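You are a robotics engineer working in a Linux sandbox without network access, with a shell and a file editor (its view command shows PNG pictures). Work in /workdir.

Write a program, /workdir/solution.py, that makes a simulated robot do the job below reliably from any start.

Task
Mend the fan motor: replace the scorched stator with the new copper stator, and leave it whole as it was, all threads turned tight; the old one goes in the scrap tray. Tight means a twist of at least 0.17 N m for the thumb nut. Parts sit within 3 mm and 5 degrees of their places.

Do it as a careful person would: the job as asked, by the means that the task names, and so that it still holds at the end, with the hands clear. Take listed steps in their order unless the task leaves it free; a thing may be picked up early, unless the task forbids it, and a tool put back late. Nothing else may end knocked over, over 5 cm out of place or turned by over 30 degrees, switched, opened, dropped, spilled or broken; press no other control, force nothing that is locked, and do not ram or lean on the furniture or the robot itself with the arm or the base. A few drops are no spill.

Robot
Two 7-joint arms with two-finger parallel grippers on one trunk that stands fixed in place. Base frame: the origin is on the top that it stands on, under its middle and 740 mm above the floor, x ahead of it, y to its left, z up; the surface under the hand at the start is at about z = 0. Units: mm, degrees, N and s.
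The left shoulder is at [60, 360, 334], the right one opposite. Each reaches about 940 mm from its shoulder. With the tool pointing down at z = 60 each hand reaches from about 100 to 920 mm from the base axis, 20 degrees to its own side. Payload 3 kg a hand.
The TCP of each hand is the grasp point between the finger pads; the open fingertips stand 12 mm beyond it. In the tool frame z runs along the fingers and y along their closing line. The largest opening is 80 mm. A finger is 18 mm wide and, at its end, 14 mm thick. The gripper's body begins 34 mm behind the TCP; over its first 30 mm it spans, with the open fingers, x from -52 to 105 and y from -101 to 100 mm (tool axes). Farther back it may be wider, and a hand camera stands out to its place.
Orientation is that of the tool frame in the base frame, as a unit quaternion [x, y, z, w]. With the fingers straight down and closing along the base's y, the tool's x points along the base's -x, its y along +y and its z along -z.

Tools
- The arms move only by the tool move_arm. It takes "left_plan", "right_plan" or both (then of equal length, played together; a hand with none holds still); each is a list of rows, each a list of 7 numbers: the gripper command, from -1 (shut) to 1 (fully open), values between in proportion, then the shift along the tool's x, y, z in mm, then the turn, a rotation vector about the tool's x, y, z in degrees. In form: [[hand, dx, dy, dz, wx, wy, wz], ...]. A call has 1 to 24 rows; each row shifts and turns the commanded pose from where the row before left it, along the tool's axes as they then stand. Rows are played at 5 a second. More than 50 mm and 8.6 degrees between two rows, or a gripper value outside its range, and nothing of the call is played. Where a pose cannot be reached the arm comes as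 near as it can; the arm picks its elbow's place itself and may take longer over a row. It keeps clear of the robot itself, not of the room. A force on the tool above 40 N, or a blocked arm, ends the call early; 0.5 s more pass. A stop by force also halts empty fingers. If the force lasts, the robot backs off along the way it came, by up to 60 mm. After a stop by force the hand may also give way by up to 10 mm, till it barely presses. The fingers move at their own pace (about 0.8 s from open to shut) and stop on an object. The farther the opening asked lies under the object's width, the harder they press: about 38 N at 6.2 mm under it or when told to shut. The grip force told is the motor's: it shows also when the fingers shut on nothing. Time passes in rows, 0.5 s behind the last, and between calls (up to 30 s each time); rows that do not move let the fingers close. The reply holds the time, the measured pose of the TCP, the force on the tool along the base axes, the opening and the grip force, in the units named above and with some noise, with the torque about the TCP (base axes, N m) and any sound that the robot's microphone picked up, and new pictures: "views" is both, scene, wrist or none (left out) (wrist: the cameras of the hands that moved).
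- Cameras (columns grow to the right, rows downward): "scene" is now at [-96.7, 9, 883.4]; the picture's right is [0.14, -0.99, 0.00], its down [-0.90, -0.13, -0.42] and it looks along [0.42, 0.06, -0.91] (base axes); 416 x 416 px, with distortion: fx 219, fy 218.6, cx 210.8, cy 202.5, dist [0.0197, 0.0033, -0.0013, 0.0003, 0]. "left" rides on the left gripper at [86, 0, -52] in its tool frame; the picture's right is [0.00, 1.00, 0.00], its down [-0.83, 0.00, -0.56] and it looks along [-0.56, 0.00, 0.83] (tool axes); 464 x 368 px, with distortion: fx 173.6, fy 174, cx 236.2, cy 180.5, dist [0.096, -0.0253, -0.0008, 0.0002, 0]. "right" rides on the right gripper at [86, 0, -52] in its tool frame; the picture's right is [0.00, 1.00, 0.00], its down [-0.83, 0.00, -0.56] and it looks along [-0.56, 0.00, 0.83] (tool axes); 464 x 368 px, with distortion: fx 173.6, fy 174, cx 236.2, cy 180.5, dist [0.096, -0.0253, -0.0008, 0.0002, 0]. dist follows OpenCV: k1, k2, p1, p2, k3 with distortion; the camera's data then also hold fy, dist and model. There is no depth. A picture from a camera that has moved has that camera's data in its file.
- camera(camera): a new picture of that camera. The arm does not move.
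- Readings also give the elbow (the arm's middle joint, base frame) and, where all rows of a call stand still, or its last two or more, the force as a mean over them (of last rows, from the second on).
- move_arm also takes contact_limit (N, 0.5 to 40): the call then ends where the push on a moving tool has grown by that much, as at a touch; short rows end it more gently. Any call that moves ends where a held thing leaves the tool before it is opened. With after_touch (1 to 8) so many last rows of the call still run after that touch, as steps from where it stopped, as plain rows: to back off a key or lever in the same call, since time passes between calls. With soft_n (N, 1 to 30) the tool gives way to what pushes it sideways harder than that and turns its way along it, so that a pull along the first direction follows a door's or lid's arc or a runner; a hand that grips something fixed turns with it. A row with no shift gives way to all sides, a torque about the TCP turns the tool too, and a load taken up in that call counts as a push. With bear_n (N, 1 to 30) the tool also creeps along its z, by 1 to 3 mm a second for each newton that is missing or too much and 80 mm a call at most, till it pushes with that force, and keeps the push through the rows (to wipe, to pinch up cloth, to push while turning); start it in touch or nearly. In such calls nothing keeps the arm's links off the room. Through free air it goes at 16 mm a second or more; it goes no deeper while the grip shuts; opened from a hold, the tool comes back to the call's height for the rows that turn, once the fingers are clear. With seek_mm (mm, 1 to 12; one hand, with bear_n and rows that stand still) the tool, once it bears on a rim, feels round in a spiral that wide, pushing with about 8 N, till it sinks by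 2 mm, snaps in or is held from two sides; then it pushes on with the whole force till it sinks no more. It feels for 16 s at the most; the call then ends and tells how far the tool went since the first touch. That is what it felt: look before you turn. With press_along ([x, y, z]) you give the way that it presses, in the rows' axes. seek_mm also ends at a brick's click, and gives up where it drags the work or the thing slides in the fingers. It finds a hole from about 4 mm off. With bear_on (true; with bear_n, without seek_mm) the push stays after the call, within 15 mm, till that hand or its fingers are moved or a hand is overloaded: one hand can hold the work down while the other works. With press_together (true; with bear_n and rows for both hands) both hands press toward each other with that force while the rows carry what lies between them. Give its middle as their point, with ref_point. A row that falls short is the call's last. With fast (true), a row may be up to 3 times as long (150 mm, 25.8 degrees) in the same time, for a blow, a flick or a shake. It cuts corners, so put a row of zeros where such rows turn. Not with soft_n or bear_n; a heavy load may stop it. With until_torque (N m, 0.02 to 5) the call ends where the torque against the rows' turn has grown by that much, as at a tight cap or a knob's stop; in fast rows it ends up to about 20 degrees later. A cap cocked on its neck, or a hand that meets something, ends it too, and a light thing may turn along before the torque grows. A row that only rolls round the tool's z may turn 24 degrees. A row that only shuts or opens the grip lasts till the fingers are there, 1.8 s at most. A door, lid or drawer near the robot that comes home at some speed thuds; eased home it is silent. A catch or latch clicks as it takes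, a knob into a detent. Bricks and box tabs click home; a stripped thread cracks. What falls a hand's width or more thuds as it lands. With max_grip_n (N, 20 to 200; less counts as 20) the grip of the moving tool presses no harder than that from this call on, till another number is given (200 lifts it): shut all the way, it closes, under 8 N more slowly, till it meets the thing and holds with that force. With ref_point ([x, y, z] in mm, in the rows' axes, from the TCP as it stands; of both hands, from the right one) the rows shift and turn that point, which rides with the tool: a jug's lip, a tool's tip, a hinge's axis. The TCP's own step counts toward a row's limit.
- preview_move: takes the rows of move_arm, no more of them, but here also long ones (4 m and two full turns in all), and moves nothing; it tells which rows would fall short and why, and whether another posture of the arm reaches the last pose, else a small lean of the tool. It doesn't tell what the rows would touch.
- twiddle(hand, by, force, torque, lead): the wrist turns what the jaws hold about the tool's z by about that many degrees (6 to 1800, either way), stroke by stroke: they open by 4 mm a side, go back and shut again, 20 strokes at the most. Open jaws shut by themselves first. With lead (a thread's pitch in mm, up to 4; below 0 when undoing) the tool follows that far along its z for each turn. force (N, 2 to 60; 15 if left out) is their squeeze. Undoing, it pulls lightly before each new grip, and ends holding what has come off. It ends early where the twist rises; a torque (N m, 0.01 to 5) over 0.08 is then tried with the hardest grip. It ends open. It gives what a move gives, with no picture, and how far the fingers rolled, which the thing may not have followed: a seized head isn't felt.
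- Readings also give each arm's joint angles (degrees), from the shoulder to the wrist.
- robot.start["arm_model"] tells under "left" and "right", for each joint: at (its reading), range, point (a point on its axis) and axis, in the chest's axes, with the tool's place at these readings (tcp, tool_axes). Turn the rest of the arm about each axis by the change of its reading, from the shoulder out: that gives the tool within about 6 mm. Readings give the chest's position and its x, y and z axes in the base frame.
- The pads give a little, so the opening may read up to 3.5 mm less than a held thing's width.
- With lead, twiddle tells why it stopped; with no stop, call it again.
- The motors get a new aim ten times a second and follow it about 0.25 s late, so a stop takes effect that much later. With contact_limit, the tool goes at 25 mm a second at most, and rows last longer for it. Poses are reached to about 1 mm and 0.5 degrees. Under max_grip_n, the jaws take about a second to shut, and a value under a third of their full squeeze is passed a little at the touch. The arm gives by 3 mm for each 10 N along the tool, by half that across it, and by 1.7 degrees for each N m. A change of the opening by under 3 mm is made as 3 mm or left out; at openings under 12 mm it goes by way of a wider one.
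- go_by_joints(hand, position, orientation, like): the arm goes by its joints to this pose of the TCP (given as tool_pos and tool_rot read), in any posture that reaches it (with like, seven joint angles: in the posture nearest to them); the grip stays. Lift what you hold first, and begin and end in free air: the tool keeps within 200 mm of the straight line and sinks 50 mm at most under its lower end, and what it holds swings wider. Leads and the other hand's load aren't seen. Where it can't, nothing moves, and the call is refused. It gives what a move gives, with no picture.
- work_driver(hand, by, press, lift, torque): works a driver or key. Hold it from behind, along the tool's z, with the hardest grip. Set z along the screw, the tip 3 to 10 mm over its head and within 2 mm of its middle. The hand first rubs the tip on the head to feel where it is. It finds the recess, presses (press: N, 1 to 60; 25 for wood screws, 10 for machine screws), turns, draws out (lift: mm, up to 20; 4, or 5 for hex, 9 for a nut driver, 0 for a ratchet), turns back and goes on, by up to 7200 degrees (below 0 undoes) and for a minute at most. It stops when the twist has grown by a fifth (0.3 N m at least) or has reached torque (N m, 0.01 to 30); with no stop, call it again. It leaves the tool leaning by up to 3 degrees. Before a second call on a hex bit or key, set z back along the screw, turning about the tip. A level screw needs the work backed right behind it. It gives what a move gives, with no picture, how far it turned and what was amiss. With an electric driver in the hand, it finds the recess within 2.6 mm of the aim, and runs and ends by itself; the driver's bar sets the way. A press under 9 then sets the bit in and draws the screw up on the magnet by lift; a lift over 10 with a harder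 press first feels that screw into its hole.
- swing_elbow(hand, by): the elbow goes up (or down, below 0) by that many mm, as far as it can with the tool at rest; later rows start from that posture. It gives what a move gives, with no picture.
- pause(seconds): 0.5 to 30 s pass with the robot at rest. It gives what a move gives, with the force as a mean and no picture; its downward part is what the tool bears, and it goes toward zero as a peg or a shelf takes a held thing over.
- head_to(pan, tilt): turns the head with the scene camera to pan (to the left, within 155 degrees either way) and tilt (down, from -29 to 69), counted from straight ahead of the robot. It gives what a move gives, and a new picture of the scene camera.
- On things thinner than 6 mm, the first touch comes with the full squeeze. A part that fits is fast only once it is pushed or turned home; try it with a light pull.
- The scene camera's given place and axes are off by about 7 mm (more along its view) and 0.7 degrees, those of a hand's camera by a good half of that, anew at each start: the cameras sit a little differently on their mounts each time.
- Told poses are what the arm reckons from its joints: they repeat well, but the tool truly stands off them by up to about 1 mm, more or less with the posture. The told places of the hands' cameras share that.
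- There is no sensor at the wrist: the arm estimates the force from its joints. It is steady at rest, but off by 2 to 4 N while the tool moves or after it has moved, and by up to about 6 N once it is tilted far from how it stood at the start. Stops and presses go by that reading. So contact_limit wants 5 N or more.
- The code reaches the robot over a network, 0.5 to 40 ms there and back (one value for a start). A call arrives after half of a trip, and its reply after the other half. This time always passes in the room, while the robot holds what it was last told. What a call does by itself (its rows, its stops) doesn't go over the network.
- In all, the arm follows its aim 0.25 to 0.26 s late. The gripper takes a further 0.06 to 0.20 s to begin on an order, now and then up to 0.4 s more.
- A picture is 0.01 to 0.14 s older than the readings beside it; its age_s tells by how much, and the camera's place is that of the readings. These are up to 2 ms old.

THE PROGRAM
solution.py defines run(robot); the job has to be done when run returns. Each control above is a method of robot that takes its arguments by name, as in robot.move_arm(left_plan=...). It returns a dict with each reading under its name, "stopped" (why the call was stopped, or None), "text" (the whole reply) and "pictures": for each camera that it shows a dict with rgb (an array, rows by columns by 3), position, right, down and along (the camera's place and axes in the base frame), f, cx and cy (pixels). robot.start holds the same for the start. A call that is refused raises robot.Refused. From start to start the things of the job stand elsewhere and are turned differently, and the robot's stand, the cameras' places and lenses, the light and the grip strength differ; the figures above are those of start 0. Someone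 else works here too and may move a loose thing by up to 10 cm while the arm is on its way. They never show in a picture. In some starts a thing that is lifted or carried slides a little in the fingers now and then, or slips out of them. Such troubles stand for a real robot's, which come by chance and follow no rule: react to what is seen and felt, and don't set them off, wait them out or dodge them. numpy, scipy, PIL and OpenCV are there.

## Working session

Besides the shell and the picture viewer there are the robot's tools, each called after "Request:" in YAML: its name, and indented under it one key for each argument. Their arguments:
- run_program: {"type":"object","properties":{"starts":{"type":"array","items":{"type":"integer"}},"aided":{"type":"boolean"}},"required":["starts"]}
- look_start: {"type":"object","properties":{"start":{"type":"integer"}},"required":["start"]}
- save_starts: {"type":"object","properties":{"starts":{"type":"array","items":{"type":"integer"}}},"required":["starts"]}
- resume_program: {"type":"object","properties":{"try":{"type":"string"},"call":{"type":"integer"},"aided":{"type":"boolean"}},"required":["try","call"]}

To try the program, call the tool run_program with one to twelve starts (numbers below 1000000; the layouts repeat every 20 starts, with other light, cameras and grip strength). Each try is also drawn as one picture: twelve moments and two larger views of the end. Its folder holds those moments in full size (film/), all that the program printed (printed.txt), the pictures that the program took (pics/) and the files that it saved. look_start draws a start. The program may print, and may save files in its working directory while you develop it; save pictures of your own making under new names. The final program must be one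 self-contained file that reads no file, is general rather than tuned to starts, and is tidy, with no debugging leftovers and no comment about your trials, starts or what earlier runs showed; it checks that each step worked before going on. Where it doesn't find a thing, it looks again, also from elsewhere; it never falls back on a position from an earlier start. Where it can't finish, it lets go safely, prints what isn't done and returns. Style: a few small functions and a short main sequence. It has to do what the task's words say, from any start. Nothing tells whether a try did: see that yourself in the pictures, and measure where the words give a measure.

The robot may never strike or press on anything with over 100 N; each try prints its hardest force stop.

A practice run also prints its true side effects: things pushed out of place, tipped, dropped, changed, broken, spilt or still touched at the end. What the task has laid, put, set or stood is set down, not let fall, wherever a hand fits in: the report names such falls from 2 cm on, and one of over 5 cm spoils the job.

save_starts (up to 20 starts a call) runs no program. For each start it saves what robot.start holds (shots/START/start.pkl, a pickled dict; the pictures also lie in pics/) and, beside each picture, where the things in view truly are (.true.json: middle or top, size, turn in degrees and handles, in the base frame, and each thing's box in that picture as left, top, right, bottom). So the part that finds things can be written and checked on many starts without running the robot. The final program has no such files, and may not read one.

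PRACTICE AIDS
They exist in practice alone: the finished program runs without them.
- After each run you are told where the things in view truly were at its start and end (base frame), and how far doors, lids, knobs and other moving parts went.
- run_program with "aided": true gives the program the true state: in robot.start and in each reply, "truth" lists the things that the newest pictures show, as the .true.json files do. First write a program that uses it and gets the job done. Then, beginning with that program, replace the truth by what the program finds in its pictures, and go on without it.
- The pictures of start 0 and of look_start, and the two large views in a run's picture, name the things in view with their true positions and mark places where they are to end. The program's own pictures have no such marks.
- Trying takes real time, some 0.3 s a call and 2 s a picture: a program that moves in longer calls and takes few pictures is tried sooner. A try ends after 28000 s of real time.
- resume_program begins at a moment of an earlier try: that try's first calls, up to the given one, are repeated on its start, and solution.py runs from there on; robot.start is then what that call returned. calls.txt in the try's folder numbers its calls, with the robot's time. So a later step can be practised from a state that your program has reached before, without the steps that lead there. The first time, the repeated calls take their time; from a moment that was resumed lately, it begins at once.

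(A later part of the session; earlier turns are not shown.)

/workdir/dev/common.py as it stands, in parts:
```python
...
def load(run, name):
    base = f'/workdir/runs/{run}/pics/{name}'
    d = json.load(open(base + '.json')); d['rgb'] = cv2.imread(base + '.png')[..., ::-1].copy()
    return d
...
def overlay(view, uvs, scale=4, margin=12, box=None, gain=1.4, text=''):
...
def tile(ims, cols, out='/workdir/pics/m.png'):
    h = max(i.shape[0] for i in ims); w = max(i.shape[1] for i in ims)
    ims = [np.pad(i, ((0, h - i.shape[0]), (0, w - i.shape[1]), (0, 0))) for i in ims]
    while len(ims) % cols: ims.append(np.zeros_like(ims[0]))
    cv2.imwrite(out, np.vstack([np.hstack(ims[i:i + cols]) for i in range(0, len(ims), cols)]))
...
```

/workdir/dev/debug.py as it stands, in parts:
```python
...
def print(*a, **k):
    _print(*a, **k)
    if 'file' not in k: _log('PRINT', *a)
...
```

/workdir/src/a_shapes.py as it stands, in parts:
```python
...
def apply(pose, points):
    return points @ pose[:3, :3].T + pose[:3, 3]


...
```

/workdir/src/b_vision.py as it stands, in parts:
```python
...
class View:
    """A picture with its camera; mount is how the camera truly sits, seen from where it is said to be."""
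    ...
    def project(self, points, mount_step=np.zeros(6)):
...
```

```bash
cd /workdir && cat src/e_job.py && cat dev/debug.py && cat dev/x28.py && cat dev/common.py
```

```text
# ------------------------------------------------------------------ taking and putting

HELD = (0.15, 0.15, 5, 0.1, 4, 0.1)  # how far a held part may slide in the fingers
TRIES = 8


def turns(period):
    return [frame(yaw=yaw) for yaw in range(0, 360, period or 15)]


def hover(bench, hand, stance, opening, least):
    """The stance above the given one at which the hand and its load are clear of all that stands below."""
    return raised(stance, max(least, least_height(bench.heights(12), hand.skin(opening), stance)[0] - stance[2]))


def approach(bench, hand, part, grips, opening, but):
    """Brings the open fingers round a part in one of the grips, following it if it has been moved."""
    for _ in range(TRIES):
        index, stance = choose(bench, hand, [part.pose @ grip for grip in grips], opening, but)
        hand.grip(opening)
        travel(bench, hand, hover(bench, hand, stance, opening, 50))
        if not look_at(bench, hand, part.root):
            continue
        stance = as_stance(part.pose @ grips[index], stance[3])
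        hand.go(raised(stance, 35))
        blocked = hand.feel(stance, step=4.0)
        if look_at(bench, hand, part.root) and not blocked:
            hand.go(as_stance(part.pose @ grips[index], stance[3]))
            return
        hand.feel(raised(hand.aim, 30), step=5.0)
    raise Setback(f"I cannot get at the {part.name}")


def seen_in_hand(view, hand, part):
    """A part's pose between the fingers, in the hand's frame, as a picture shows it, and how well that fits."""
    pose, fit = refine(view, part, search(view, part, part.pose, (0, 0, 14), 0), HELD, hand.pose)
    return inv(hand.pose) @ pose, fit


def shut_on(hand, part):
    """Shuts the fingers, and makes sure that they have met the part."""
    opening = hand.jaws
    hand.grip(0, max_grip_n=200)
    if abs(hand.opening - part.kind.width) > 3.5:
        hand.grip(opening)
        part.rest_on(None, part.pose)
        part.lost = True
        raise Setback(f"the fingers did not close on the {part.name}")


def take_hold(hand, part):
    """Notes that the shut fingers hold a part, and how it looks there."""
    x, _, z = (inv(hand.pose) @ part.pose)[:3, 3]
    part.rest_on(hand, frame(x, 0, z))
    hand.seen = seen_in_hand(hand.view(), hand, part)[0]


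def check_hold(hand, part):
    """Takes account of it if a part has slid in the fingers."""
    view, points = hand.view(), skin(part.kind.shape)
    seen, fit = seen_in_hand(view, hand, part)
    if (fit > max(SEEN, view.fit(part, hand.pose @ hand.seen) + 0.1)
            and np.abs(apply(seen, points) - apply(hand.seen, points)).max() > 1.2):
        part.local, hand.seen = seen @ inv(hand.seen) @ part.local, seen


def take(bench, hand, part):
    if not hand.calibrated:
        calibrate(bench, hand)
    period = 180 if part.host is bench.motor and part.kind.period else part.kind.period
    grips = [turn @ part.kind.grip for turn in turns(period)]
    approach(bench, hand, part, grips, min(part.kind.width + 22.0, 80.0), part.root)
    shut_on(hand, part)
    take_hold(hand, part)
    lift_out(bench, hand)


def lift_out(bench, hand):
    hand.go(hover(bench, hand, hand.aim, hand.opening, 10), step=8.0)


def line_up(bench, hand, part, host, seats):
    """Holds a part right above one of its seats on a host; returns that seat and the hand's stance there."""
    def stance_at(seat):
        return (host.pose if host else np.eye(4)) @ seat @ inv(part.local)

    for _ in range(TRIES):
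        index, stance = choose(bench, hand, [stance_at(seat) for seat in seats], hand.opening + 12, host)
        lookout = as_stance(frame(*stance) @ frame(35 * bool(host)), stance[3])
        if clearances(bench, hand, [raised(lookout, 40)], hand.opening, host)[0] < 8:
            lookout = stance
        lookout[2] = max(hover(bench, hand, place, hand.opening, 15)[2] for place in (lookout, stance))
        travel(bench, hand, lookout)
        if not host or look_at(bench, hand, host):
            check_hold(hand, part)
            stance = as_stance(stance_at(seats[index]), stance[3])
            hand.go(hover(bench, hand, stance, hand.opening, 15))
            return seats[index], stance
    raise Setback(f"I cannot bring the {part.name} to its place")


def lower(hand, stance, seek):
    """Lowers a held part till it stands, feeling for its hole if it stops short; tells whether it is down."""
    hand.feel(raised(stance, -5))
    if seek and hand.stance[2] > stance[2] + 1.8:
        hand.play([np.zeros(6)] * 4, hand.aim, bear_n=10, seek_mm=4)
        hand.feel(np.r_[hand.aim[:2], stance[2] - 5, hand.aim[3:]])
    return hand.stance[2] < stance[2] + (1.8 if seek else 8)


def put(bench, hand, part, host, seats):
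    for _ in range(2):
        seat, stance = line_up(bench, hand, part, host, seats)
        if lower(hand, stance, host in (bench.motor, bench.block)):
            break
        lift_out(bench, hand)
    else:
        raise Setback(f"the {part.name} does not go into its place")
    part.rest_on(host, seat)
    hand.grip(min(part.kind.width + 12.0, 80.0))
    hand.go(hover(bench, hand, hand.aim, hand.opening, 45), step=15.0)
    look_at(bench, hand, part.root)


def set_aside(bench, hand, part, hands):
    place = free_spot(bench, part, hands)
    put(bench, hand, part, None, [place @ turn for turn in turns(0)])


def recover(bench, part):
    """Finds a part that has slipped out of a hand."""
    hand = min(bench.hands, key=lambda hand: hand.aim[2])
    hand.go(np.r_[hand.aim[:2], max(hand.aim[2], CRUISE), hand.aim[3:]], step=15.0)
    last, part.lost = part.pose, False
    for host, seat in bench.seats(part):
        if norm((host.pose @ seat - last)[:2, 3]) < 6:
            return part.rest_on(host, seat)
    part.local = part.grounded(last)
    hunt(bench, hand, part)


def fetch(bench, hand, part):
    """Gets a part into a hand, by way of the other hand and the table if it lies out of reach."""
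    other = bench.hands[hand is bench.hand]
    if part.host is hand:
        return
    if part.host is other or hand.ease(part.pose[:3, 3]) < min(0, other.ease(part.pose[:3, 3])):
        park(bench, hand)
        if part.host is not other:
            take(bench, other, part)
        set_aside(bench, other, part, bench.hands)
    park(bench, other)
    take(bench, hand, part)


def set_down(bench, hand):
    for part in list(hand.riders):
        if part is bench.rotor:
            put(bench, hand, part, bench.block, [frame(z=2) @ turn for turn in turns(0)])
        else:
            set_aside(bench, hand, part, [hand])


def persist(step, bench, *arguments):
    """Tries a step again after a setback."""
    for tries_left in reversed(range(TRIES)):
        try:
            for hand in bench.hands:
                set_down(bench, hand)
            for part in bench.things:
                if part.lost:
                    recover(bench, part)
            return step(bench, *arguments)
        except Setback as setback:
            if not tries_left:
                raise
            print(f"Trying again: {setback}.")


def stow(bench, part):
    fetch(bench, bench.hand, part)
    set_aside(bench, bench.hand, part, [bench.hand])


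def fit(bench, part, host, height, period):
    fetch(bench, bench.hand, part)
    put(bench, bench.hand, part, host, [frame(z=height) @ turn for turn in turns(period)])


def scrap(bench, part):
    hand = bench.hands[int(bench.hand.ease(bench.tray.pose[:3, 3]) < 0)]
    fetch(bench, hand, part)
    put(bench, hand, part, bench.tray, [frame(z=4) @ turn for turn in turns(0)])


# ------------------------------------------------------------------ the thumb nuts

PITCH = 1.0
NUT_CLEAR = 34.0
RESISTS = 0.22  # N m; somewhat more than a tight nut has to hold
MOST_TURNING = 360 * ((NUT_FREE - NUT_SEAT) / PITCH + 3)


def stroke_range(bench, hand, nut_pose):
    """The lowest and highest yaw of the longest free roll of a hand on a nut."""
    place = (nut_pose @ NUT.grip)[:3, 3]
    yaws = hand.easy_yaw(place) + np.arange(-ROLL + 5, ROLL - 4, 5)
    free = clearances(bench, hand, [np.r_[place, yaw, 0, 0] for yaw in yaws], NUT_CLEAR, bench.motor) >= 8
    runs = np.flatnonzero(np.diff(np.r_[0, free, 0])).reshape(-1, 2) - (0, 1)
    if not len(runs) or np.ptp(runs, axis=1).max() < 6:
        raise Setback("there is no room to turn the nut")
    low, high = yaws[runs[np.ptp(runs, axis=1).argmax()]]
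    spare = max(0, high - low - 235) / 2
    return low + spare, high - spare


def reach_nut(bench, nut, end):
    """Brings the open fingers round a nut on its stud, at one end of their stroke; returns both ends."""
    if not bench.hand.calibrated:
        calibrate(bench, bench.hand)
    ends = stroke_range(bench, bench.hand, nut.pose)
    grip = frame(yaw=ends[end] - as_stance(nut.pose)[3]) @ NUT.grip
    approach(bench, bench.hand, nut, [grip], NUT_CLEAR + 6, bench.motor)
    return ends


def turn_nut(hand, nut, yaw, **options):
    """Turns a gripped nut along its thread, towards a yaw of the hand."""
    before = hand.aim[3]
    hand.go(hand.aim + (0, 0, PITCH * (yaw - before) / 360, yaw - before, 0, 0), **options)
    height = np.clip(nut.local[2, 3] + PITCH * (hand.stance[3] - before) / 360, NUT_SEAT, NUT_FREE)
    nut.local = frame(*nut.local[:2, 3], height)


def stroke(hand, nut, start, end):
    """Grips a nut anew and turns it, though only a little way against resistance; returns how far."""
    aim, last_bit = np.r_[(nut.pose @ NUT.grip)[:3, 3], start, 0, 0], 10 * np.sign(end - start)
    hand.grip(NUT_CLEAR)
    hand.go(aim)
    shut_on(hand, nut)
    pulled = hand.stance - aim
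    turn_nut(hand, nut, end - last_bit, until_torque=RESISTS)
    turn_nut(hand, nut, hand.aim[3] + last_bit)
    # The nut draws the hand to where its stud truly is.
    nut.root.local = frame(*0.35 * (pulled + hand.stance - aim)[:2]) @ nut.root.local
    return abs(hand.stance[3] - start)


def unscrew(bench, nut):
    hand, turned = bench.hand, 0.0
    low, high = reach_nut(bench, nut, 0)
    while turned < MOST_TURNING:
        turned += max(stroke(hand, nut, low, high), 60)
        if nut.local[2, 3] >= NUT_FREE and not hand.go(raised(hand.aim, 5), step=1.5, contact_limit=TOUCH):
            nut.rest_on(None, hand.pose @ inv(NUT.grip))
            take_hold(hand, nut)
            return lift_out(bench, hand)
    hand.grip(NUT_CLEAR)
    raise Setback("the thumb nut does not come off")


def take_off(bench, nut):
    if nut.host is bench.motor:
        unscrew(bench, nut)
    stow(bench, nut)


def start_thread(bench, nut, stud):
    hand, tip = bench.hand, frame(stud, 0, NUT_FREE)
    fetch(bench, hand, nut)
    low, high = stroke_range(bench, hand, bench.motor.pose @ tip)
    stance = line_up(bench, hand, nut, bench.motor, [tip @ frame(yaw=high - as_stance(bench.motor.pose)[3])])[1]
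    if not lower(hand, stance, False):
        lift_out(bench, hand)
        raise Setback("the thumb nut does not sit on its stud")
    nut.rest_on(bench.motor, tip)
    turn_nut(hand, nut, low, bear_n=4)
    hand.grip(NUT_CLEAR)
    hand.go(raised(hand.aim, 30), step=15.0)


def screw_on(bench, nut, stud):
    """Puts a nut on its stud and turns it till it has twice resisted hard, down on the bracket."""
    hand, turned, resisted = bench.hand, 0.0, 0
    if nut.host is not bench.motor:
        start_thread(bench, nut, stud)
    low, high = reach_nut(bench, nut, 1)
    while turned < MOST_TURNING and resisted < 2:
        turned += max(stroke(hand, nut, high, high - 18 if resisted else low), 60)
        loaded = hand.torque
        hand.grip(NUT_CLEAR)
        resisted = resisted + 1 if loaded - hand.torque > RESISTS else 0
    height = (inv(bench.motor.pose) @ hand.pose @ seen_in_hand(hand.view(), hand, nut)[0])[2, 3]
    hand.go(raised(hand.aim, 40), step=15.0)
    if height > NUT_SEAT + 3:
        unscrew(bench, nut)
        raise Setback("the thumb nut has not run down its thread")
    if resisted < 2:
        raise Setback("the thumb nut does not get tight")


# ------------------------------------------------------------------ the job

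def stand_down(bench, hand):
    """Sets down what a hand still holds, and parks it."""
    try:
        set_down(bench, hand)
        park(bench, hand)
    except Setback as setback:
        print(f"The {hand.side} hand stays where it is: {setback}.")


def run(robot):
    bench = Bench(robot)
    motor, nuts = bench.motor, bench.nuts
    steps = [("find the things", survey),
             *(("take a thumb nut off", take_off, nut) for nut in nuts),
             ("take the bracket off", stow, bench.bracket),
             ("stand the rotor in its block", fit, bench.rotor, bench.block, 2.0, 0),
             ("scrap the scorched stator", scrap, bench.old),
             ("fit the new stator", fit, bench.new, motor, 27.0, 180),
             ("fit the rotor", fit, bench.rotor, motor, 18.0, 0),
             ("fit the bracket", fit, bench.bracket, motor, 58.8, 180),
             *(("screw a thumb nut on tight", screw_on, nut, stud) for nut, stud in zip(nuts, STUDS))]
    for done, (text, step, *arguments) in enumerate(steps):
        try:
            persist(step, bench, *arguments)
        except Setback as setback:
            print(f"Giving up: {setback}. Not done: {'; '.join(step[0] for step in steps[done:])}.")
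            break
    for hand in sorted(bench.hands, key=lambda hand: hand.aim[2]):
        stand_down(bench, hand)


# ======== development logging ========
import time as _time, traceback as _tb, functools as _ft
np.set_printoptions(suppress=True, precision=2, linewidth=200)
_L = open('log.txt', 'w'); _S = dict(t=0, truth={}, n=0, bench=None, cpu=_time.process_time())
def _log(*a):
    print('%6.1f #%d' % (_S['t'], _S['n']), *a, file=_L, flush=True)
_NAMES = {'motor': 'motor base', 'new stator': 'copper stator', 'bracket': 'bearing bracket'}
_HALF = {'motor': 52, 'new stator': 20, 'scorched stator': 20, 'rotor': 53, 'bracket': 24.3, 'thumb nut': 7, 'rotor block': 10, 'scrap tray': 11, 'leaflet': 0}
def _err(thing, pose=None):
    pose = thing.pose if pose is None else pose
    c = apply(pose, np.array([0, 0, _HALF[thing.name]]))
    ts = [t for t in _S['truth'] if t['name'] == _NAMES.get(thing.name, thing.name) and 'centre' in t]
    if not ts: return '-'
    t = min(ts, key=lambda t: norm(c - t['centre']))
    return 'err %s yaw %.1f tilt %s' % (np.round(c - t['centre'], 1), wrap(as_stance(pose)[3] - t['yaw'], thing.kind.period) if thing.kind.period else 0, t['tilt'])
class _Spy:
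    def __init__(s, robot): s._r = robot; s.start = robot.start; s.Refused = robot.Refused
    def __getattr__(s, name):
        def call(**kw):
            _S['n'] += 1
            rep = getattr(s._r, name)(**kw); _S['t'] = rep.get('time_s', _S['t'])
            if rep.get('pictures') and 'truth' in rep: _S['truth'] = rep['truth']
            extra = [l[:150] for l in rep['text'].split('\n') if not l.startswith(('left_', 'right_', 'chest', 'head pan', 'time_s', 'left joints', 'right joints', 'stops so far', 'picture', 'scene', 'left:', 'right:'))]
            side = 'left' if 'left_plan' in kw or kw.get('hand') == 'left' else 'right'
            if name not in ('camera', 'head_to', 'preview_move'):
                opts = {k: v for k, v in kw.items() if not k.endswith('_plan') and k not in ('position', 'orientation', 'like')}
                st = as_stance(rigid(rep[side + '_tool_pos'], Rotation.from_quat(rep[side + '_tool_rot']).as_matrix()) @ TURN_OVER)
                _log('   .', side[0], name[:4], len(kw.get(side + '_plan', [])), opts or '', st.round(1).tolist(), 'o', rep[side + '_opening'], 'F', rep[side + '_contact_force'], 'Tz', rep[side + '_wrist_torque'][2], 'q', [int(q) for q in rep[side + '_joint angles']], extra or '')
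            return rep
        return call
def _wrap(name, after=None, before=None):
    f = globals()[name]
    @_ft.wraps(f)
    def g(*a, **k):
        if before: before(*a, **k)
        r = f(*a, **k)
        if after: after(r, *a, **k)
        return r
    globals()[name] = g
_fits = []
_wrap('refine', lambda r, *a, **k: _fits.append(r[1]))
_wrap('spot', lambda r, view, thing, *a: _log('spot', thing.name, r, np.round(_fits, 2), as_stance(thing.pose)[:4].round(1), _err(thing)), lambda *a: _fits.clear())
_wrap('pick_out', lambda r, bench, view, thing, near: _log('pick_out', thing.name, r, np.round(_fits, 2), as_stance(thing.pose).round(1), _err(thing)), lambda *a: _fits.clear())
_wrap('seen_in_hand', lambda r, view, hand, part, *a: _log('inhand', part.name, 'fit %.2f' % r[1], 'seen', as_stance(r[0]).round(1), 'kept', as_stance(part.local).round(1), _err(part)))
_wrap('calibrate', lambda r, bench, hand: _log('mount', hand.side, as_step(hand.mount).round(2)))
_wrap('survey', lambda r, bench: _log('survey', bench.hand.side, [(t.name, as_stance(t.pose)[[0, 1, 3]].round().tolist()) for t in bench.standing()]))
_wrap('stroke_range', lambda r, *a: _log('range', np.round(r)))
_wrap('lower', lambda r, hand, stance, seek: _log('lower', r, (hand.stance - stance).round(1)))
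_wrap('persist', before=lambda step, *a: _log('STEP', step.__name__, [getattr(x, 'name', x) for x in a[1:]], 'cpu %.0f' % (_time.process_time() - _S['cpu'])))
def _lost(bench, part):
    _log('LOST', part.name, 'at', as_stance(part.pose).round().tolist(), 'motor', as_stance(bench.motor.pose)[[0, 1, 3]].round().tolist())
    hand = min(bench.hands, key=lambda hand: hand.aim[2])
    for cam in (hand.side, 'scene'):
        rep = bench.robot.camera(camera=cam)
        ts = [t for t in rep.get('truth', []) if t['name'] == _NAMES.get(part.name, part.name) and 'centre' in t]
        if ts:
            t = min(ts, key=lambda t: norm(part.pose[:3, 3] - t['centre']))
            _log('LIES', t['centre'], 'in motor frame', apply(inv(bench.motor.pose), np.array(t['centre'])).round(), 'yaw', t['yaw'], 'tilt', t['tilt'], t['foot_top_z']); break
_wrap('recover', before=_lost, after=lambda r, bench, part: _log('FOUND', part.name, getattr(part.host, 'name', None), as_stance(part.pose).round(1).tolist(), _err(part)))
_print = print
def print(*a, **k):
    _print(*a, **k)
    if 'file' not in k: _log('PRINT', *a)
_run = run
def run(robot):
    try: _run(_Spy(robot))
    except Exception:
        _log(_tb.format_exc()); raise
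    _log('END cpu %.0f' % (_time.process_time() - _S['cpu']))

import random, pickle
def _run(robot):
    rnd = random.Random(int(abs(robot.start['left_tool_pos'][0]) * 977 + abs(robot.start['right_joint angles'][0]) * 131) + SALT)
    bench = Bench(robot); motor = bench.motor
    survey(bench); hand = bench.hand
    data = []
    def dropped(part, goal):
        # carry with an injected drop while the part is over or near the motor
        real_go = hand.go; state = {'left': rnd.uniform(0, 95), 'start': part.pose[:2, 3].copy()}
        def go(*stances, **k):
            if not hand.riders or 'contact_limit' in k: return real_go(*stances, **k)
            for i, s in enumerate(stances):
                if norm((frame(*s) @ part.local)[:2, 3] - state['start']) > state['left']:
                    real_go(*stances[:i + 1], **k)
                    pose = part.pose; part.rest_on(None, pose); part.lost = True
                    hand.grip(part.kind.width + 16.0)
                    raise Setback('dropped')
            return real_go(*stances, **k)
        hand.go = go
        try: goal()
        except Setback as s: _log('PRINT', s)
        hand.go = real_go
        if not part.lost: return
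        last = part.pose
        hand.go(np.r_[hand.aim[:2], max(hand.aim[2], 170), hand.aim[3:]], step=15.0); hand.grip(80.0)
        robot.pause(seconds=1)
        rep = robot.camera(camera='scene')
        def truth(rep):
            ts = [t for t in rep.get('truth', []) if t['name'] == _NAMES.get(part.name, part.name) and 'centre' in t]
            return [t for t in ts if all(norm(np.array(t['centre']) - apply(o.pose, np.array([0, 0, 7]))) > 6 for o in bench.nuts if o is not part and part.kind is NUT)]
        ts = truth(rep) + truth(robot.camera(camera=hand.side))
        entry = dict(name=part.name, last=last, mount=hand.mount, things={i: (t.name, t.pose, t.host.name if isinstance(t.host, Thing) else None) for i, t in enumerate(bench.things)}, index=bench.things.index(part), shots=[])
        def shoot(tag):
            for stance in overlooks(bench, hand, part, ((-80, 50, 0, 70), (0, 50, 0, 70), (80, 50, 0, 70))):
                travel(bench, hand, np.r_[stance[:2], max(stance[2], 165), stance[3:]])
                rep = hand.play([np.zeros(6)], hand.aim, views='wrist')
                entry['shots'].append((tag, dict(rep['pictures'][hand.side]), hand.pose, hand.opening)); ts.extend(truth(rep))
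        part.local = frame(*last[:2, 3]); shoot('last')
        if ts:
            t = ts[-1]; entry['truth'] = t
            _log('LIES', part.name, 'from', (inv(motor.pose) @ last)[:3, 3].round(), 'to', apply(inv(motor.pose), np.array(t['centre'])).round(), 'tilt', t['tilt'], 'yaw', round(wrap(t['yaw'] - as_stance(motor.pose)[3])))
            part.local = frame(*t['centre']) @ frame(z=-_HALF[part.name])
            if norm(np.array(t['centre'][:2]) - last[:2, 3]) > 35: shoot('near')
        else: _log('LIES', part.name, 'unseen')
        part.lost = False
        data.append(entry); pickle.dump(data, open('drops.pkl', 'wb'))
        on_motor = not ts or (np.abs(apply(inv(motor.pose), np.array(t['centre']))[:2]) < (66, 48)).all() and t['centre'][2] > 45
        if on_motor: raise Setback('in the way')
    todo = [(bench.nuts[0], lambda: take_off(bench, bench.nuts[0])), (bench.nuts[1], lambda: take_off(bench, bench.nuts[1])),
            (bench.bracket, lambda: stow(bench, bench.bracket)), (bench.rotor, lambda: fit(bench, bench.rotor, bench.block, 2.0, 0)),
            (bench.old, lambda: scrap(bench, bench.old))]
    spare = rnd.choice((0, 2, 3))
    try:
        for k, (part, step) in enumerate(todo):
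            if k < spare: step()
            else: dropped(part, step)
    except Setback as s: _log('PRINT', s)
import json, sys, pickle, glob, time
for f in ('a_shapes', 'b_vision'): exec(compile(open(f'/workdir/src/{f}.py').read(), f, 'exec'))
def load(run, name):
    base = f'/workdir/runs/{run}/pics/{name}'
    d = json.load(open(base + '.json')); d['rgb'] = cv2.imread(base + '.png')[..., ::-1].copy()
    return d
def shot(s): return pickle.load(open(f'/workdir/shots/{s}/start.pkl', 'rb'))
def shot_truth(s): return {t['name']: t for t in json.load(open(f'/workdir/shots/{s}/pics/000_scene.true.json'))['things'] if 'centre' in t}
def overlay(view, uvs, scale=4, margin=12, box=None, gain=1.4, text=''):
    uv = np.vstack(uvs)
    x0, y0, x1, y1 = box or (*np.maximum(uv.min(0) - margin, 0).astype(int), *(uv.max(0) + margin).astype(int))
    im = np.clip(view.rgb[y0:y1, x0:x1, ::-1] * gain * (0.6 + 0.4 * view.free[y0:y1, x0:x1, None]), 0, 255).astype(np.uint8)
    im = cv2.resize(im, None, fx=scale, fy=scale, interpolation=cv2.INTER_CUBIC)
    for k, u in enumerate(uvs):
        for p in u: cv2.circle(im, tuple(np.round((p - (x0, y0) + 0.5) * scale - 0.5).astype(int)), 1, [(0, 255, 0), (0, 0, 255), (255, 0, 255)][k % 3], -1)
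    cv2.putText(im, text, (3, 12), 0, 0.45, (0, 255, 255), 1)
    return im
def tile(ims, cols, out='/workdir/pics/m.png'):
    h = max(i.shape[0] for i in ims); w = max(i.shape[1] for i in ims)
    ims = [np.pad(i, ((0, h - i.shape[0]), (0, w - i.shape[1]), (0, 0))) for i in ims]
    while len(ims) % cols: ims.append(np.zeros_like(ims[0]))
    cv2.imwrite(out, np.vstack([np.hstack(ims[i:i + cols]) for i in range(0, len(ims), cols)]))
def whole_motor(pose):
    m = Thing('motor', BASE, None, pose)
    Thing('old', STATOR, m, frame(z=27)); Thing('rotor', ROTOR, m, frame(z=18)); Thing('br', BRACKET, m, frame(z=58.3))
    for x in STUDS: Thing('nut', NUT, m, frame(x, 0, 94.2))
    return m
import re
def pic_of_call(run, n):
    """name of the picture taken in debug call #n"""
    lines=[l for l in open(f'/workdir/runs/{run}/log.txt') if "'views': 'wrist'" in l]
    k=[int(re.search(r'#(\d+)',l).group(1)) for l in lines].index(n)
    names=sorted((f.split('/')[-1][:-4] for f in glob.glob(f'/workdir/runs/{run}/pics/*.png') if 'scene' not in f and '/000_' not in f), key=lambda s:int(s.split('_')[0]))
    return names[k]
def mount_of(run, side='right'):
    l=[l for l in open(f'/workdir/runs/{run}/log.txt') if 'mount '+side in l][-1]
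    return nudge(np.array(l.split('[')[1].split(']')[0].split(),float))
```

```bash
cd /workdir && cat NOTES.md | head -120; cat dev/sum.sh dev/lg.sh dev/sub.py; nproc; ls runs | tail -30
```

```text
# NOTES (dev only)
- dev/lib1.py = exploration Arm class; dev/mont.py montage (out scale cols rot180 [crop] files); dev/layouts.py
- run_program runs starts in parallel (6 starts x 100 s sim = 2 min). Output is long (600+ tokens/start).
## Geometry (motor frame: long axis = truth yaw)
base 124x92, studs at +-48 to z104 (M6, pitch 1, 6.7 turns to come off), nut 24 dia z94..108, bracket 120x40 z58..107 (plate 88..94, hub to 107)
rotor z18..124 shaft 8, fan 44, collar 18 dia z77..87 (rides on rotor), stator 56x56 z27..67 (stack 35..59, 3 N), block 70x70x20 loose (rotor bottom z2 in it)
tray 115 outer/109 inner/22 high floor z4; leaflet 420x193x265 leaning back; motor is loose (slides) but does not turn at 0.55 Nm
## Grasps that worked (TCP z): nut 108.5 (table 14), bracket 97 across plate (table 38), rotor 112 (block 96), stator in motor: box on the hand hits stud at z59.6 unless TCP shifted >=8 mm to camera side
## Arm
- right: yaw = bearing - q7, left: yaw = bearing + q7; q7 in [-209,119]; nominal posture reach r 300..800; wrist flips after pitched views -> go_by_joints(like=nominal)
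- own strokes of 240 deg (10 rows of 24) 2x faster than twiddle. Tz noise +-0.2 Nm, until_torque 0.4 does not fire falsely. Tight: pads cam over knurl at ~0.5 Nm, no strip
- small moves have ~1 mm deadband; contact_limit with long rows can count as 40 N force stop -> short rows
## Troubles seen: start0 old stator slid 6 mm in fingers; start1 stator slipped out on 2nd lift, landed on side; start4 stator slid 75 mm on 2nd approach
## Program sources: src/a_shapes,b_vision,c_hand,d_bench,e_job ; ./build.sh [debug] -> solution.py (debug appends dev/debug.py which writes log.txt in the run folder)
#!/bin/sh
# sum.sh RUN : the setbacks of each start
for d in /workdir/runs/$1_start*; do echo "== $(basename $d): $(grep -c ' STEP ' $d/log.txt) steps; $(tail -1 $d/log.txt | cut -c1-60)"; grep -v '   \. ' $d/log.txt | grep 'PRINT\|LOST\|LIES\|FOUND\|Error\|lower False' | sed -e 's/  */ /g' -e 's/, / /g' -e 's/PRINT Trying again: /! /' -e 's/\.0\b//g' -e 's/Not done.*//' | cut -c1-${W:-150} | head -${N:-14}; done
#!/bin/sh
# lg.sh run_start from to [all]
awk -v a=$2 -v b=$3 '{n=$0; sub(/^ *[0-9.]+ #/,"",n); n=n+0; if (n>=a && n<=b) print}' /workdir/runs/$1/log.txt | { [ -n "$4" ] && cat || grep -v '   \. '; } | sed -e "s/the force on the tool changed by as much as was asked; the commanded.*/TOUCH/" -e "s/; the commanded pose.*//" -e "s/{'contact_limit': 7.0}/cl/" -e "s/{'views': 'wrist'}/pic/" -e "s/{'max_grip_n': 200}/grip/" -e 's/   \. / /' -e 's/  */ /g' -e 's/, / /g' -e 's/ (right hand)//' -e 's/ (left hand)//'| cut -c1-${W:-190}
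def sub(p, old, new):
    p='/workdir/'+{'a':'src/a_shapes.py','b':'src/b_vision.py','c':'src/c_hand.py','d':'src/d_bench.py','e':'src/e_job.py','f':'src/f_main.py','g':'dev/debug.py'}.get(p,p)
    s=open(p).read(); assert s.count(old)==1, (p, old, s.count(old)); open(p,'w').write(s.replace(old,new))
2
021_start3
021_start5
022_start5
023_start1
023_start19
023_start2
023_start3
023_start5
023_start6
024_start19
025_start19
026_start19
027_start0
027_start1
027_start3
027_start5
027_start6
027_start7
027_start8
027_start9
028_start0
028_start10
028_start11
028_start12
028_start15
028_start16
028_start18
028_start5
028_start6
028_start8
```

View /workdir/start0/pics/000_scene.png

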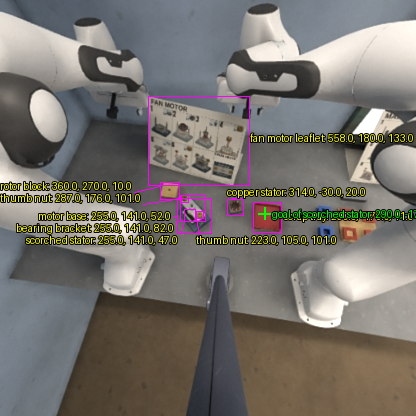

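```bash
cd /workdir && cat > dev/t30.py <<'E'
from common import *
for f in sorted(glob.glob('/workdir/runs/028_start*/drops.pkl')):
    for e in pickle.load(open(f,'rb')):
        t=e.get('truth'); m=e['things'][2][1]
        print(f.split('/')[3][4:], e['name'], 'from', (inv(m)@e['last'])[:3,3].round(), 'to', t and apply(inv(m),np.array(t['centre'])).round(), t and (t['tilt'], round(t['yaw']), t['foot_top_z']), len(e['shots']))
print(t)
E
cd dev && python3 t30.py
```

```text
start0 thumb nut from [-52. -78.  86.] to [-52. -78.   8.] (0, -152, [0.0, 14.0]) 3
start0 thumb nut from [-30. -28. 131.] to [-59. -82.   7.] (0, -157, [0.0, 14.0]) 6
start0 bracket from [-27. -64.  93.] to [ -15. -118.   20.] (90, -165, [0.0, 40.0]) 6
start0 rotor from [ 9.  9. 77.] to [-0. -1. 71.] (0, -129, [18.0, 124.0]) 1
start10 rotor from [ 48. -85.  30.] to [ 45. -84.  52.] (0, -108, [0.0, 106.0]) 3
start10 scorched stator from [-15. -36. 105.] to [ -17. -107.   27.] (153, -107, [-5.0, 62.0]) 6
start11 bracket from [-72. -34. 105.] to [ -74. -117.   24.] (180, -93, [0.0, 49.0]) 6
start11 rotor from [35. 54. 59.] to [ 40. 106.  22.] (78, -104, [-15.0, 58.0]) 4
start11 scorched stator from [ 9. 60. 76.] to [-49. 115.  20.] (180, -6, [0.0, 40.0]) 6
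start12 thumb nut from [-53. -40. 113.] to [-52. -39.  25.] (0, -180, [18.0, 32.0]) 3
start12 thumb nut from [ 70. -81.  68.] to [ 70. -80.   7.] (0, 148, [0.0, 14.0]) 3
start12 bracket from [-12. -89.  66.] to [-10. -88.  25.] (0, -60, [0.0, 49.0]) 3
start12 rotor from [-23.  32.  78.] to [-32. 138.  22.] (78, 93, [-15.0, 58.0]) 6
start12 scorched stator from [ 77. -49. 106.] to [181. -37.  19.] (180, 109, [0.0, 40.0]) 6
start16 bracket from [ 35. -43. 111.] to [  99. -149.   25.] (177, 8, [-3.0, 53.0]) 6
start16 rotor from [-16.  20.  78.] to [-22.  26. 111.] (0, -40, [58.0, 164.0]) 3
start18 rotor from [-18.  49.  77.] to [-15. 111.  22.] (78, -60, [-14.0, 58.0]) 4
start18 scorched stator from [ 24. -13. 116.] to [10. -0. 54.] (33, -33, [17.0, 93.0]) 3
start5 bracket from [-32.  90.  65.] to [-31.  90.  24.] (0, -78, [0.0, 49.0]) 3
start5 rotor from [-63.  70.  47.] to [-143.   63.   22.] (79, 68, [-19.0, 62.0]) 0
start5 scorched stator from [ 43.  29. 115.] to None None 3
start6 bracket from [ 22. -13. 135.] to [ -71. -153.   19.] (90, -26, [0.0, 40.0]) 6
start6 rotor from [-5. 25. 77.] to [-25.  85.  22.] (90, -39, [-5.0, 49.0]) 6
start6 scorched stator from [ 19. -35. 106.] to [  20. -140.   21.] (174, -84, [-1.0, 45.0]) 6
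start8 bracket from [  0.  -0. 115.] to [-2.  1. 83.] (0, -96, [58.0, 107.0]) 3
{'name': 'bearing bracket', 'centre': [180.0, 76.0, 83.0], 'size': [120.0, 40.0, 49.0], 'yaw': -96.0, 'tilt': 0, 'foot_top_z': [58.0, 107.0]}
```

```bash
cd /workdir && for r in 021 022 023 027; do N=8 W=170 dev/sum.sh $r; done 2>/dev/null | grep -v 'lower False' | grep -i 'LOST\|LIES\|==\|slipped' | head -70
```

```text
== 021_start0: 7 steps;  364.8 #217 END cpu 14
 306.9 #181 ! the rotor slipped out of the fingers.
== 021_start2: 9 steps;  821.7 #476 END cpu 33
== 021_start3: 1 steps; 
== 021_start5: 8 steps;  369.9 #237 END cpu 13
== 022_start5: 0 steps; 
== 023_start1: 6 steps;  288.8 #174 END cpu 10
 284.2 #172 ! the bracket slipped out of the fingers.
== 023_start19: 2 steps; 
== 023_start2: 13 steps;  839.3 #532 END cpu 26
== 023_start3: 9 steps; 
== 023_start5: 12 steps;  655.5 #433 END cpu 23
 650.5 #431 ! the thumb nut slipped out of the fingers.
== 023_start6: 8 steps;  422.5 #266 END cpu 20
 282.4 #171 ! the bracket slipped out of the fingers.
 417.9 #264 ! the scorched stator slipped out of the fingers.
== 027_start0: 11 steps;  869.1 #511 END cpu 35
== 027_start1: 2 steps;  185.7 #102 END cpu 13
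 150.3 #81 ! the thumb nut slipped out of the fingers.
 150.3 #81 LOST thumb nut at [289 -74 133 -163 -0 0] motor [326 -94 86]
 150.3 #82 LIES [329 -46 101] in motor frame [ 48. 1. 101.] yaw -95 tilt 0 [94 108]
== 027_start3: 7 steps;  996.3 #552 END cpu 38
== 027_start5: 8 steps;  680.1 #383 END cpu 32
 458.2 #273 ! the rotor slipped out of the fingers.
 458.2 #273 LOST rotor at [286 209 31 102 -0 -0] motor [149 51 -80]
 458.2 #274 LIES [254 213 22] in motor frame [-141. 133. 21.] yaw -56 tilt 78 [-15 58]
== 027_start6: 11 steps;  752.9 #457 END cpu 24
== 027_start7: 7 steps; 1047.9 #541 END cpu 28
 321 #187 ! the rotor slipped out of the fingers.
 321 #187 LOST rotor at [190 138 67 65 -0 -0] motor [189 138 65]
 321 #188 LIES [189 138 71] in motor frame [-0. 0. 71.] yaw -114 tilt 0 [18 124]
== 027_start8: 11 steps;  761.1 #468 END cpu 30
== 027_start9: 11 steps;  784.5 #465 END cpu 26
```

```bash
cd /workdir && cat > dev/drops.py <<'E'
from common import *
def drops(pattern='028'):
    for f in sorted(glob.glob(f'/workdir/runs/{pattern}_start*/drops.pkl')):
        for e in pickle.load(open(f,'rb')):
            e['run']=f.split('/')[3]
            if e.get('truth') and e['shots']: yield e
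E
cat > dev/t31.py <<'E'
from drops import *
ims=[]
for e in drops():
    t=e['truth']; c=np.array(t['centre'])
    best=None
    for tag,pic,hp,op in e['shots']:
        v=View(pic,e['mount']); uv=v.project(c[None])[0]
        s=norm(v.eye-c)+ (1000 if not(30<uv[0]<430 and 30<uv[1]<290) else 0)
        if best is None or s<best[0]: best=(s,v,uv)
    s,v,uv=best
    x0,y0=int(np.clip(uv[0]-55,0,464-110)),int(np.clip(uv[1]-55,0,368-110))
    ims.append(overlay(v,[uv[None]],scale=2,box=(x0,y0,x0+110,y0+110),gain=1.2,text=f"{e['run'][9:]} {e['name'][:8]} {t['tilt']}"))
tile(ims,6)
E
cd dev && python3 t31.py; grep -il collar ../runs/028_start*/* 2>/dev/null | head; ls ../runs/028_start11
```

```text
calls.txt
drops.pkl
film
film.png
log.txt
pics
printed.txt
solution.py
```

View /workdir/pics/m.png

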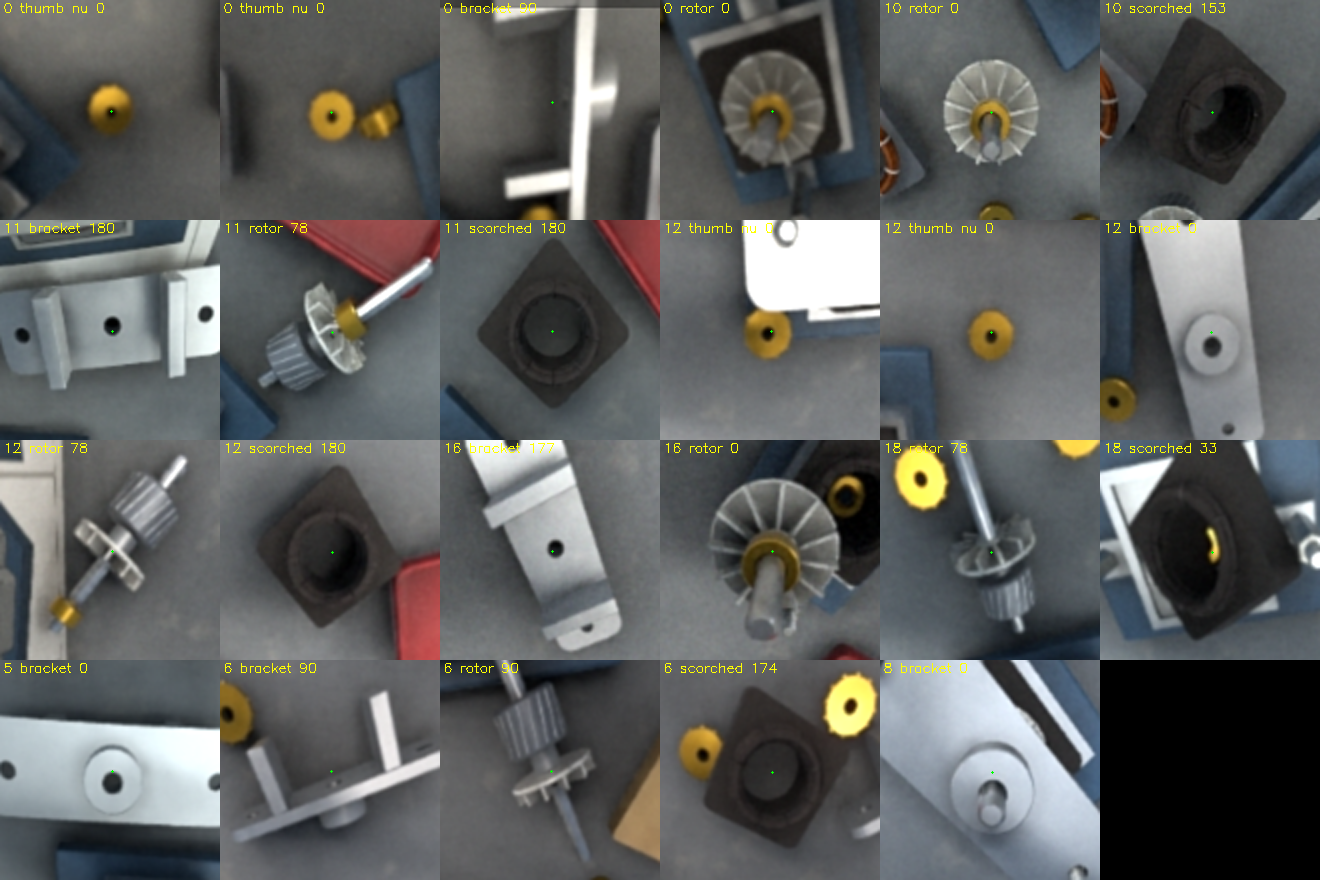

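```bash
cd /workdir && cat > dev/t32.py <<'E'
from drops import *
ims=[]
for e in drops():
    if e['run'][9:] not in ('11','12','10','18') or 'stator' not in e['name']: continue
    t=e['truth']
    new=e['things'][4][1]
    for c,txt in ((np.array(t['centre']),str(t['tilt'])),(new[:3,3]+(0,0,20),'new')):
        L=[]
        for tag,pic,hp,op in e['shots']:
            v=View(pic,e['mount']); uv=v.project(c[None])[0]
            if 40<uv[0]<420 and 40<uv[1]<280: L.append((norm(v.eye-c),v,uv))
        for s,v,uv in sorted(L,key=lambda x:x[0])[:3:2]:
            x0,y0=int(np.clip(uv[0]-40,0,464-80)),int(np.clip(uv[1]-40,0,368-80))
            ims.append(overlay(v,[uv[None]],scale=3,box=(x0,y0,x0+80,y0+80),gain=2.6 if txt!='new' else 1.4,text=txt))
tile(ims,5)
E
cd dev && python3 t32.py; cd ..; grep -rh -A6 'preview' runs/02[456]_start19/log.txt runs/02[456]_start19/printed.txt | head -30 | cut -c1-400; grep -rl preview_move dev/*.py runs/*/solution.py | head
```

```text
dev/debug.py
dev/x1.py
dev/x2.py
dev/x24.py
dev/x25.py
dev/x26.py
runs/018_start0/solution.py
runs/019_start0/solution.py
runs/020_start0/solution.py
runs/021_start0/solution.py
```

View /workdir/pics/m.png

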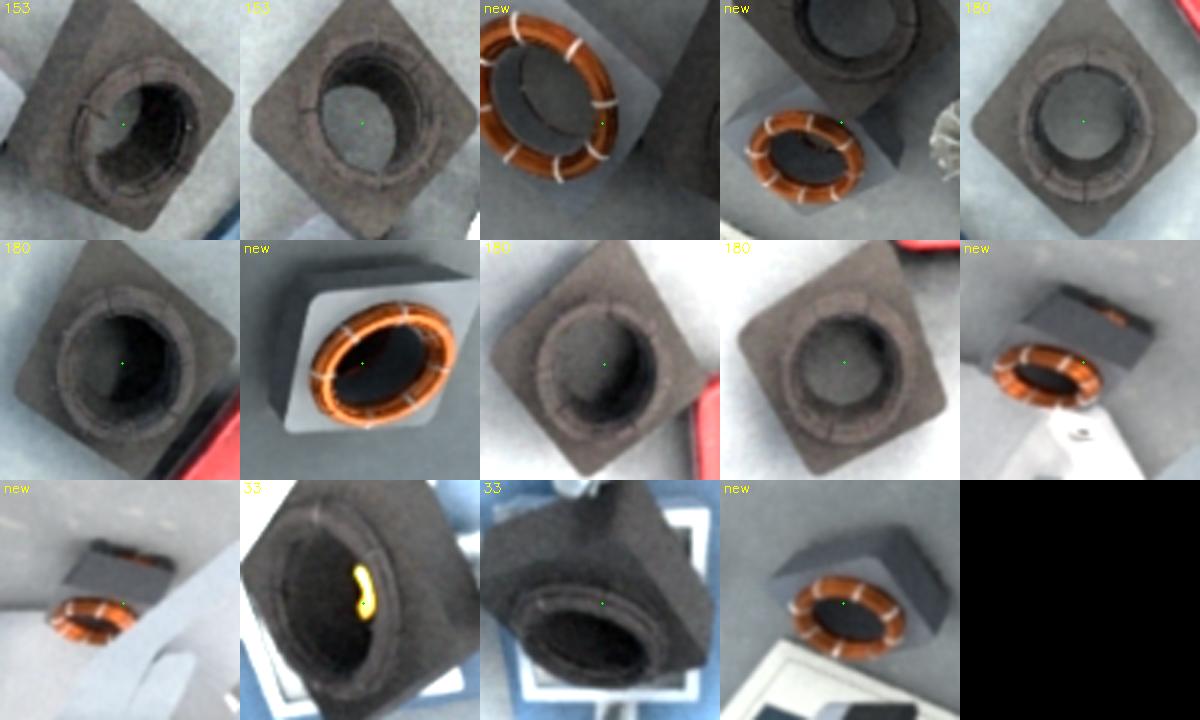

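```bash
cd /workdir && grep -n -B3 -A6 preview_move dev/x25.py | cut -c1-220; grep -rhi 'row\b\|rows\|posture' runs/025_start19/log.txt runs/025_start19/printed.txt runs/024_start19/log.txt | cut -c1-420 | awk '!s[substr($0,length($0)-40)]++' | head -8
```

```text
10-    def probe(path):
11-        poses = [frame(*s) @ TURN_OVER for s in [hand.aim] + path]
12-        rows = [[-0.15, *map(float, as_step(inv(a) @ b))] for a, b in zip(poses, poses[1:])]
13:        t = robot.preview_move(right_plan=rows)['text']
14-        m = re.search(r'\(row (\d+): ([^;]*)', t)
15-        return (path[int(m.group(1)) - 1][[2, 3]].round().tolist(), m.group(2)[-12:]) if m else 'ok'
16-    hand.grip(34)
17-    for pan in (-45, 0, 45, -90):
18-        hand.swing(np.r_[MIDDLE, 400.0, hand.easy_yaw(MIDDLE), 0, 0])
19-        robot.head_to(pan=pan, tilt=62)
  13.1 #8 right hand would fall short: row 2, 3, 4, 5, 6, 7, 8, 9, 10, 11, 12, 13, 14, 15, 16, 17, 18 (row 2: the arm would meet the robot's body; short by 76.0 mm and 0.0 degrees; no clear posture reaches the last pose from here; it does with the tool turned by [21.0, 21.0, 0.0] degrees about the base axes)
  13.1 #34 right hand would fall short: row 2, 3, 4, 5, 6, 7, 8, 9, 10, 11, 12, 13, 14, 15, 16, 17, 18 (row 2: the arm would meet the robot's body; short by 47.0 mm and 0.0 degrees; no clear posture reaches the last pose from here; it does with the tool turned by [15.0, 0.0, 0.0] degrees about the base axes)
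```

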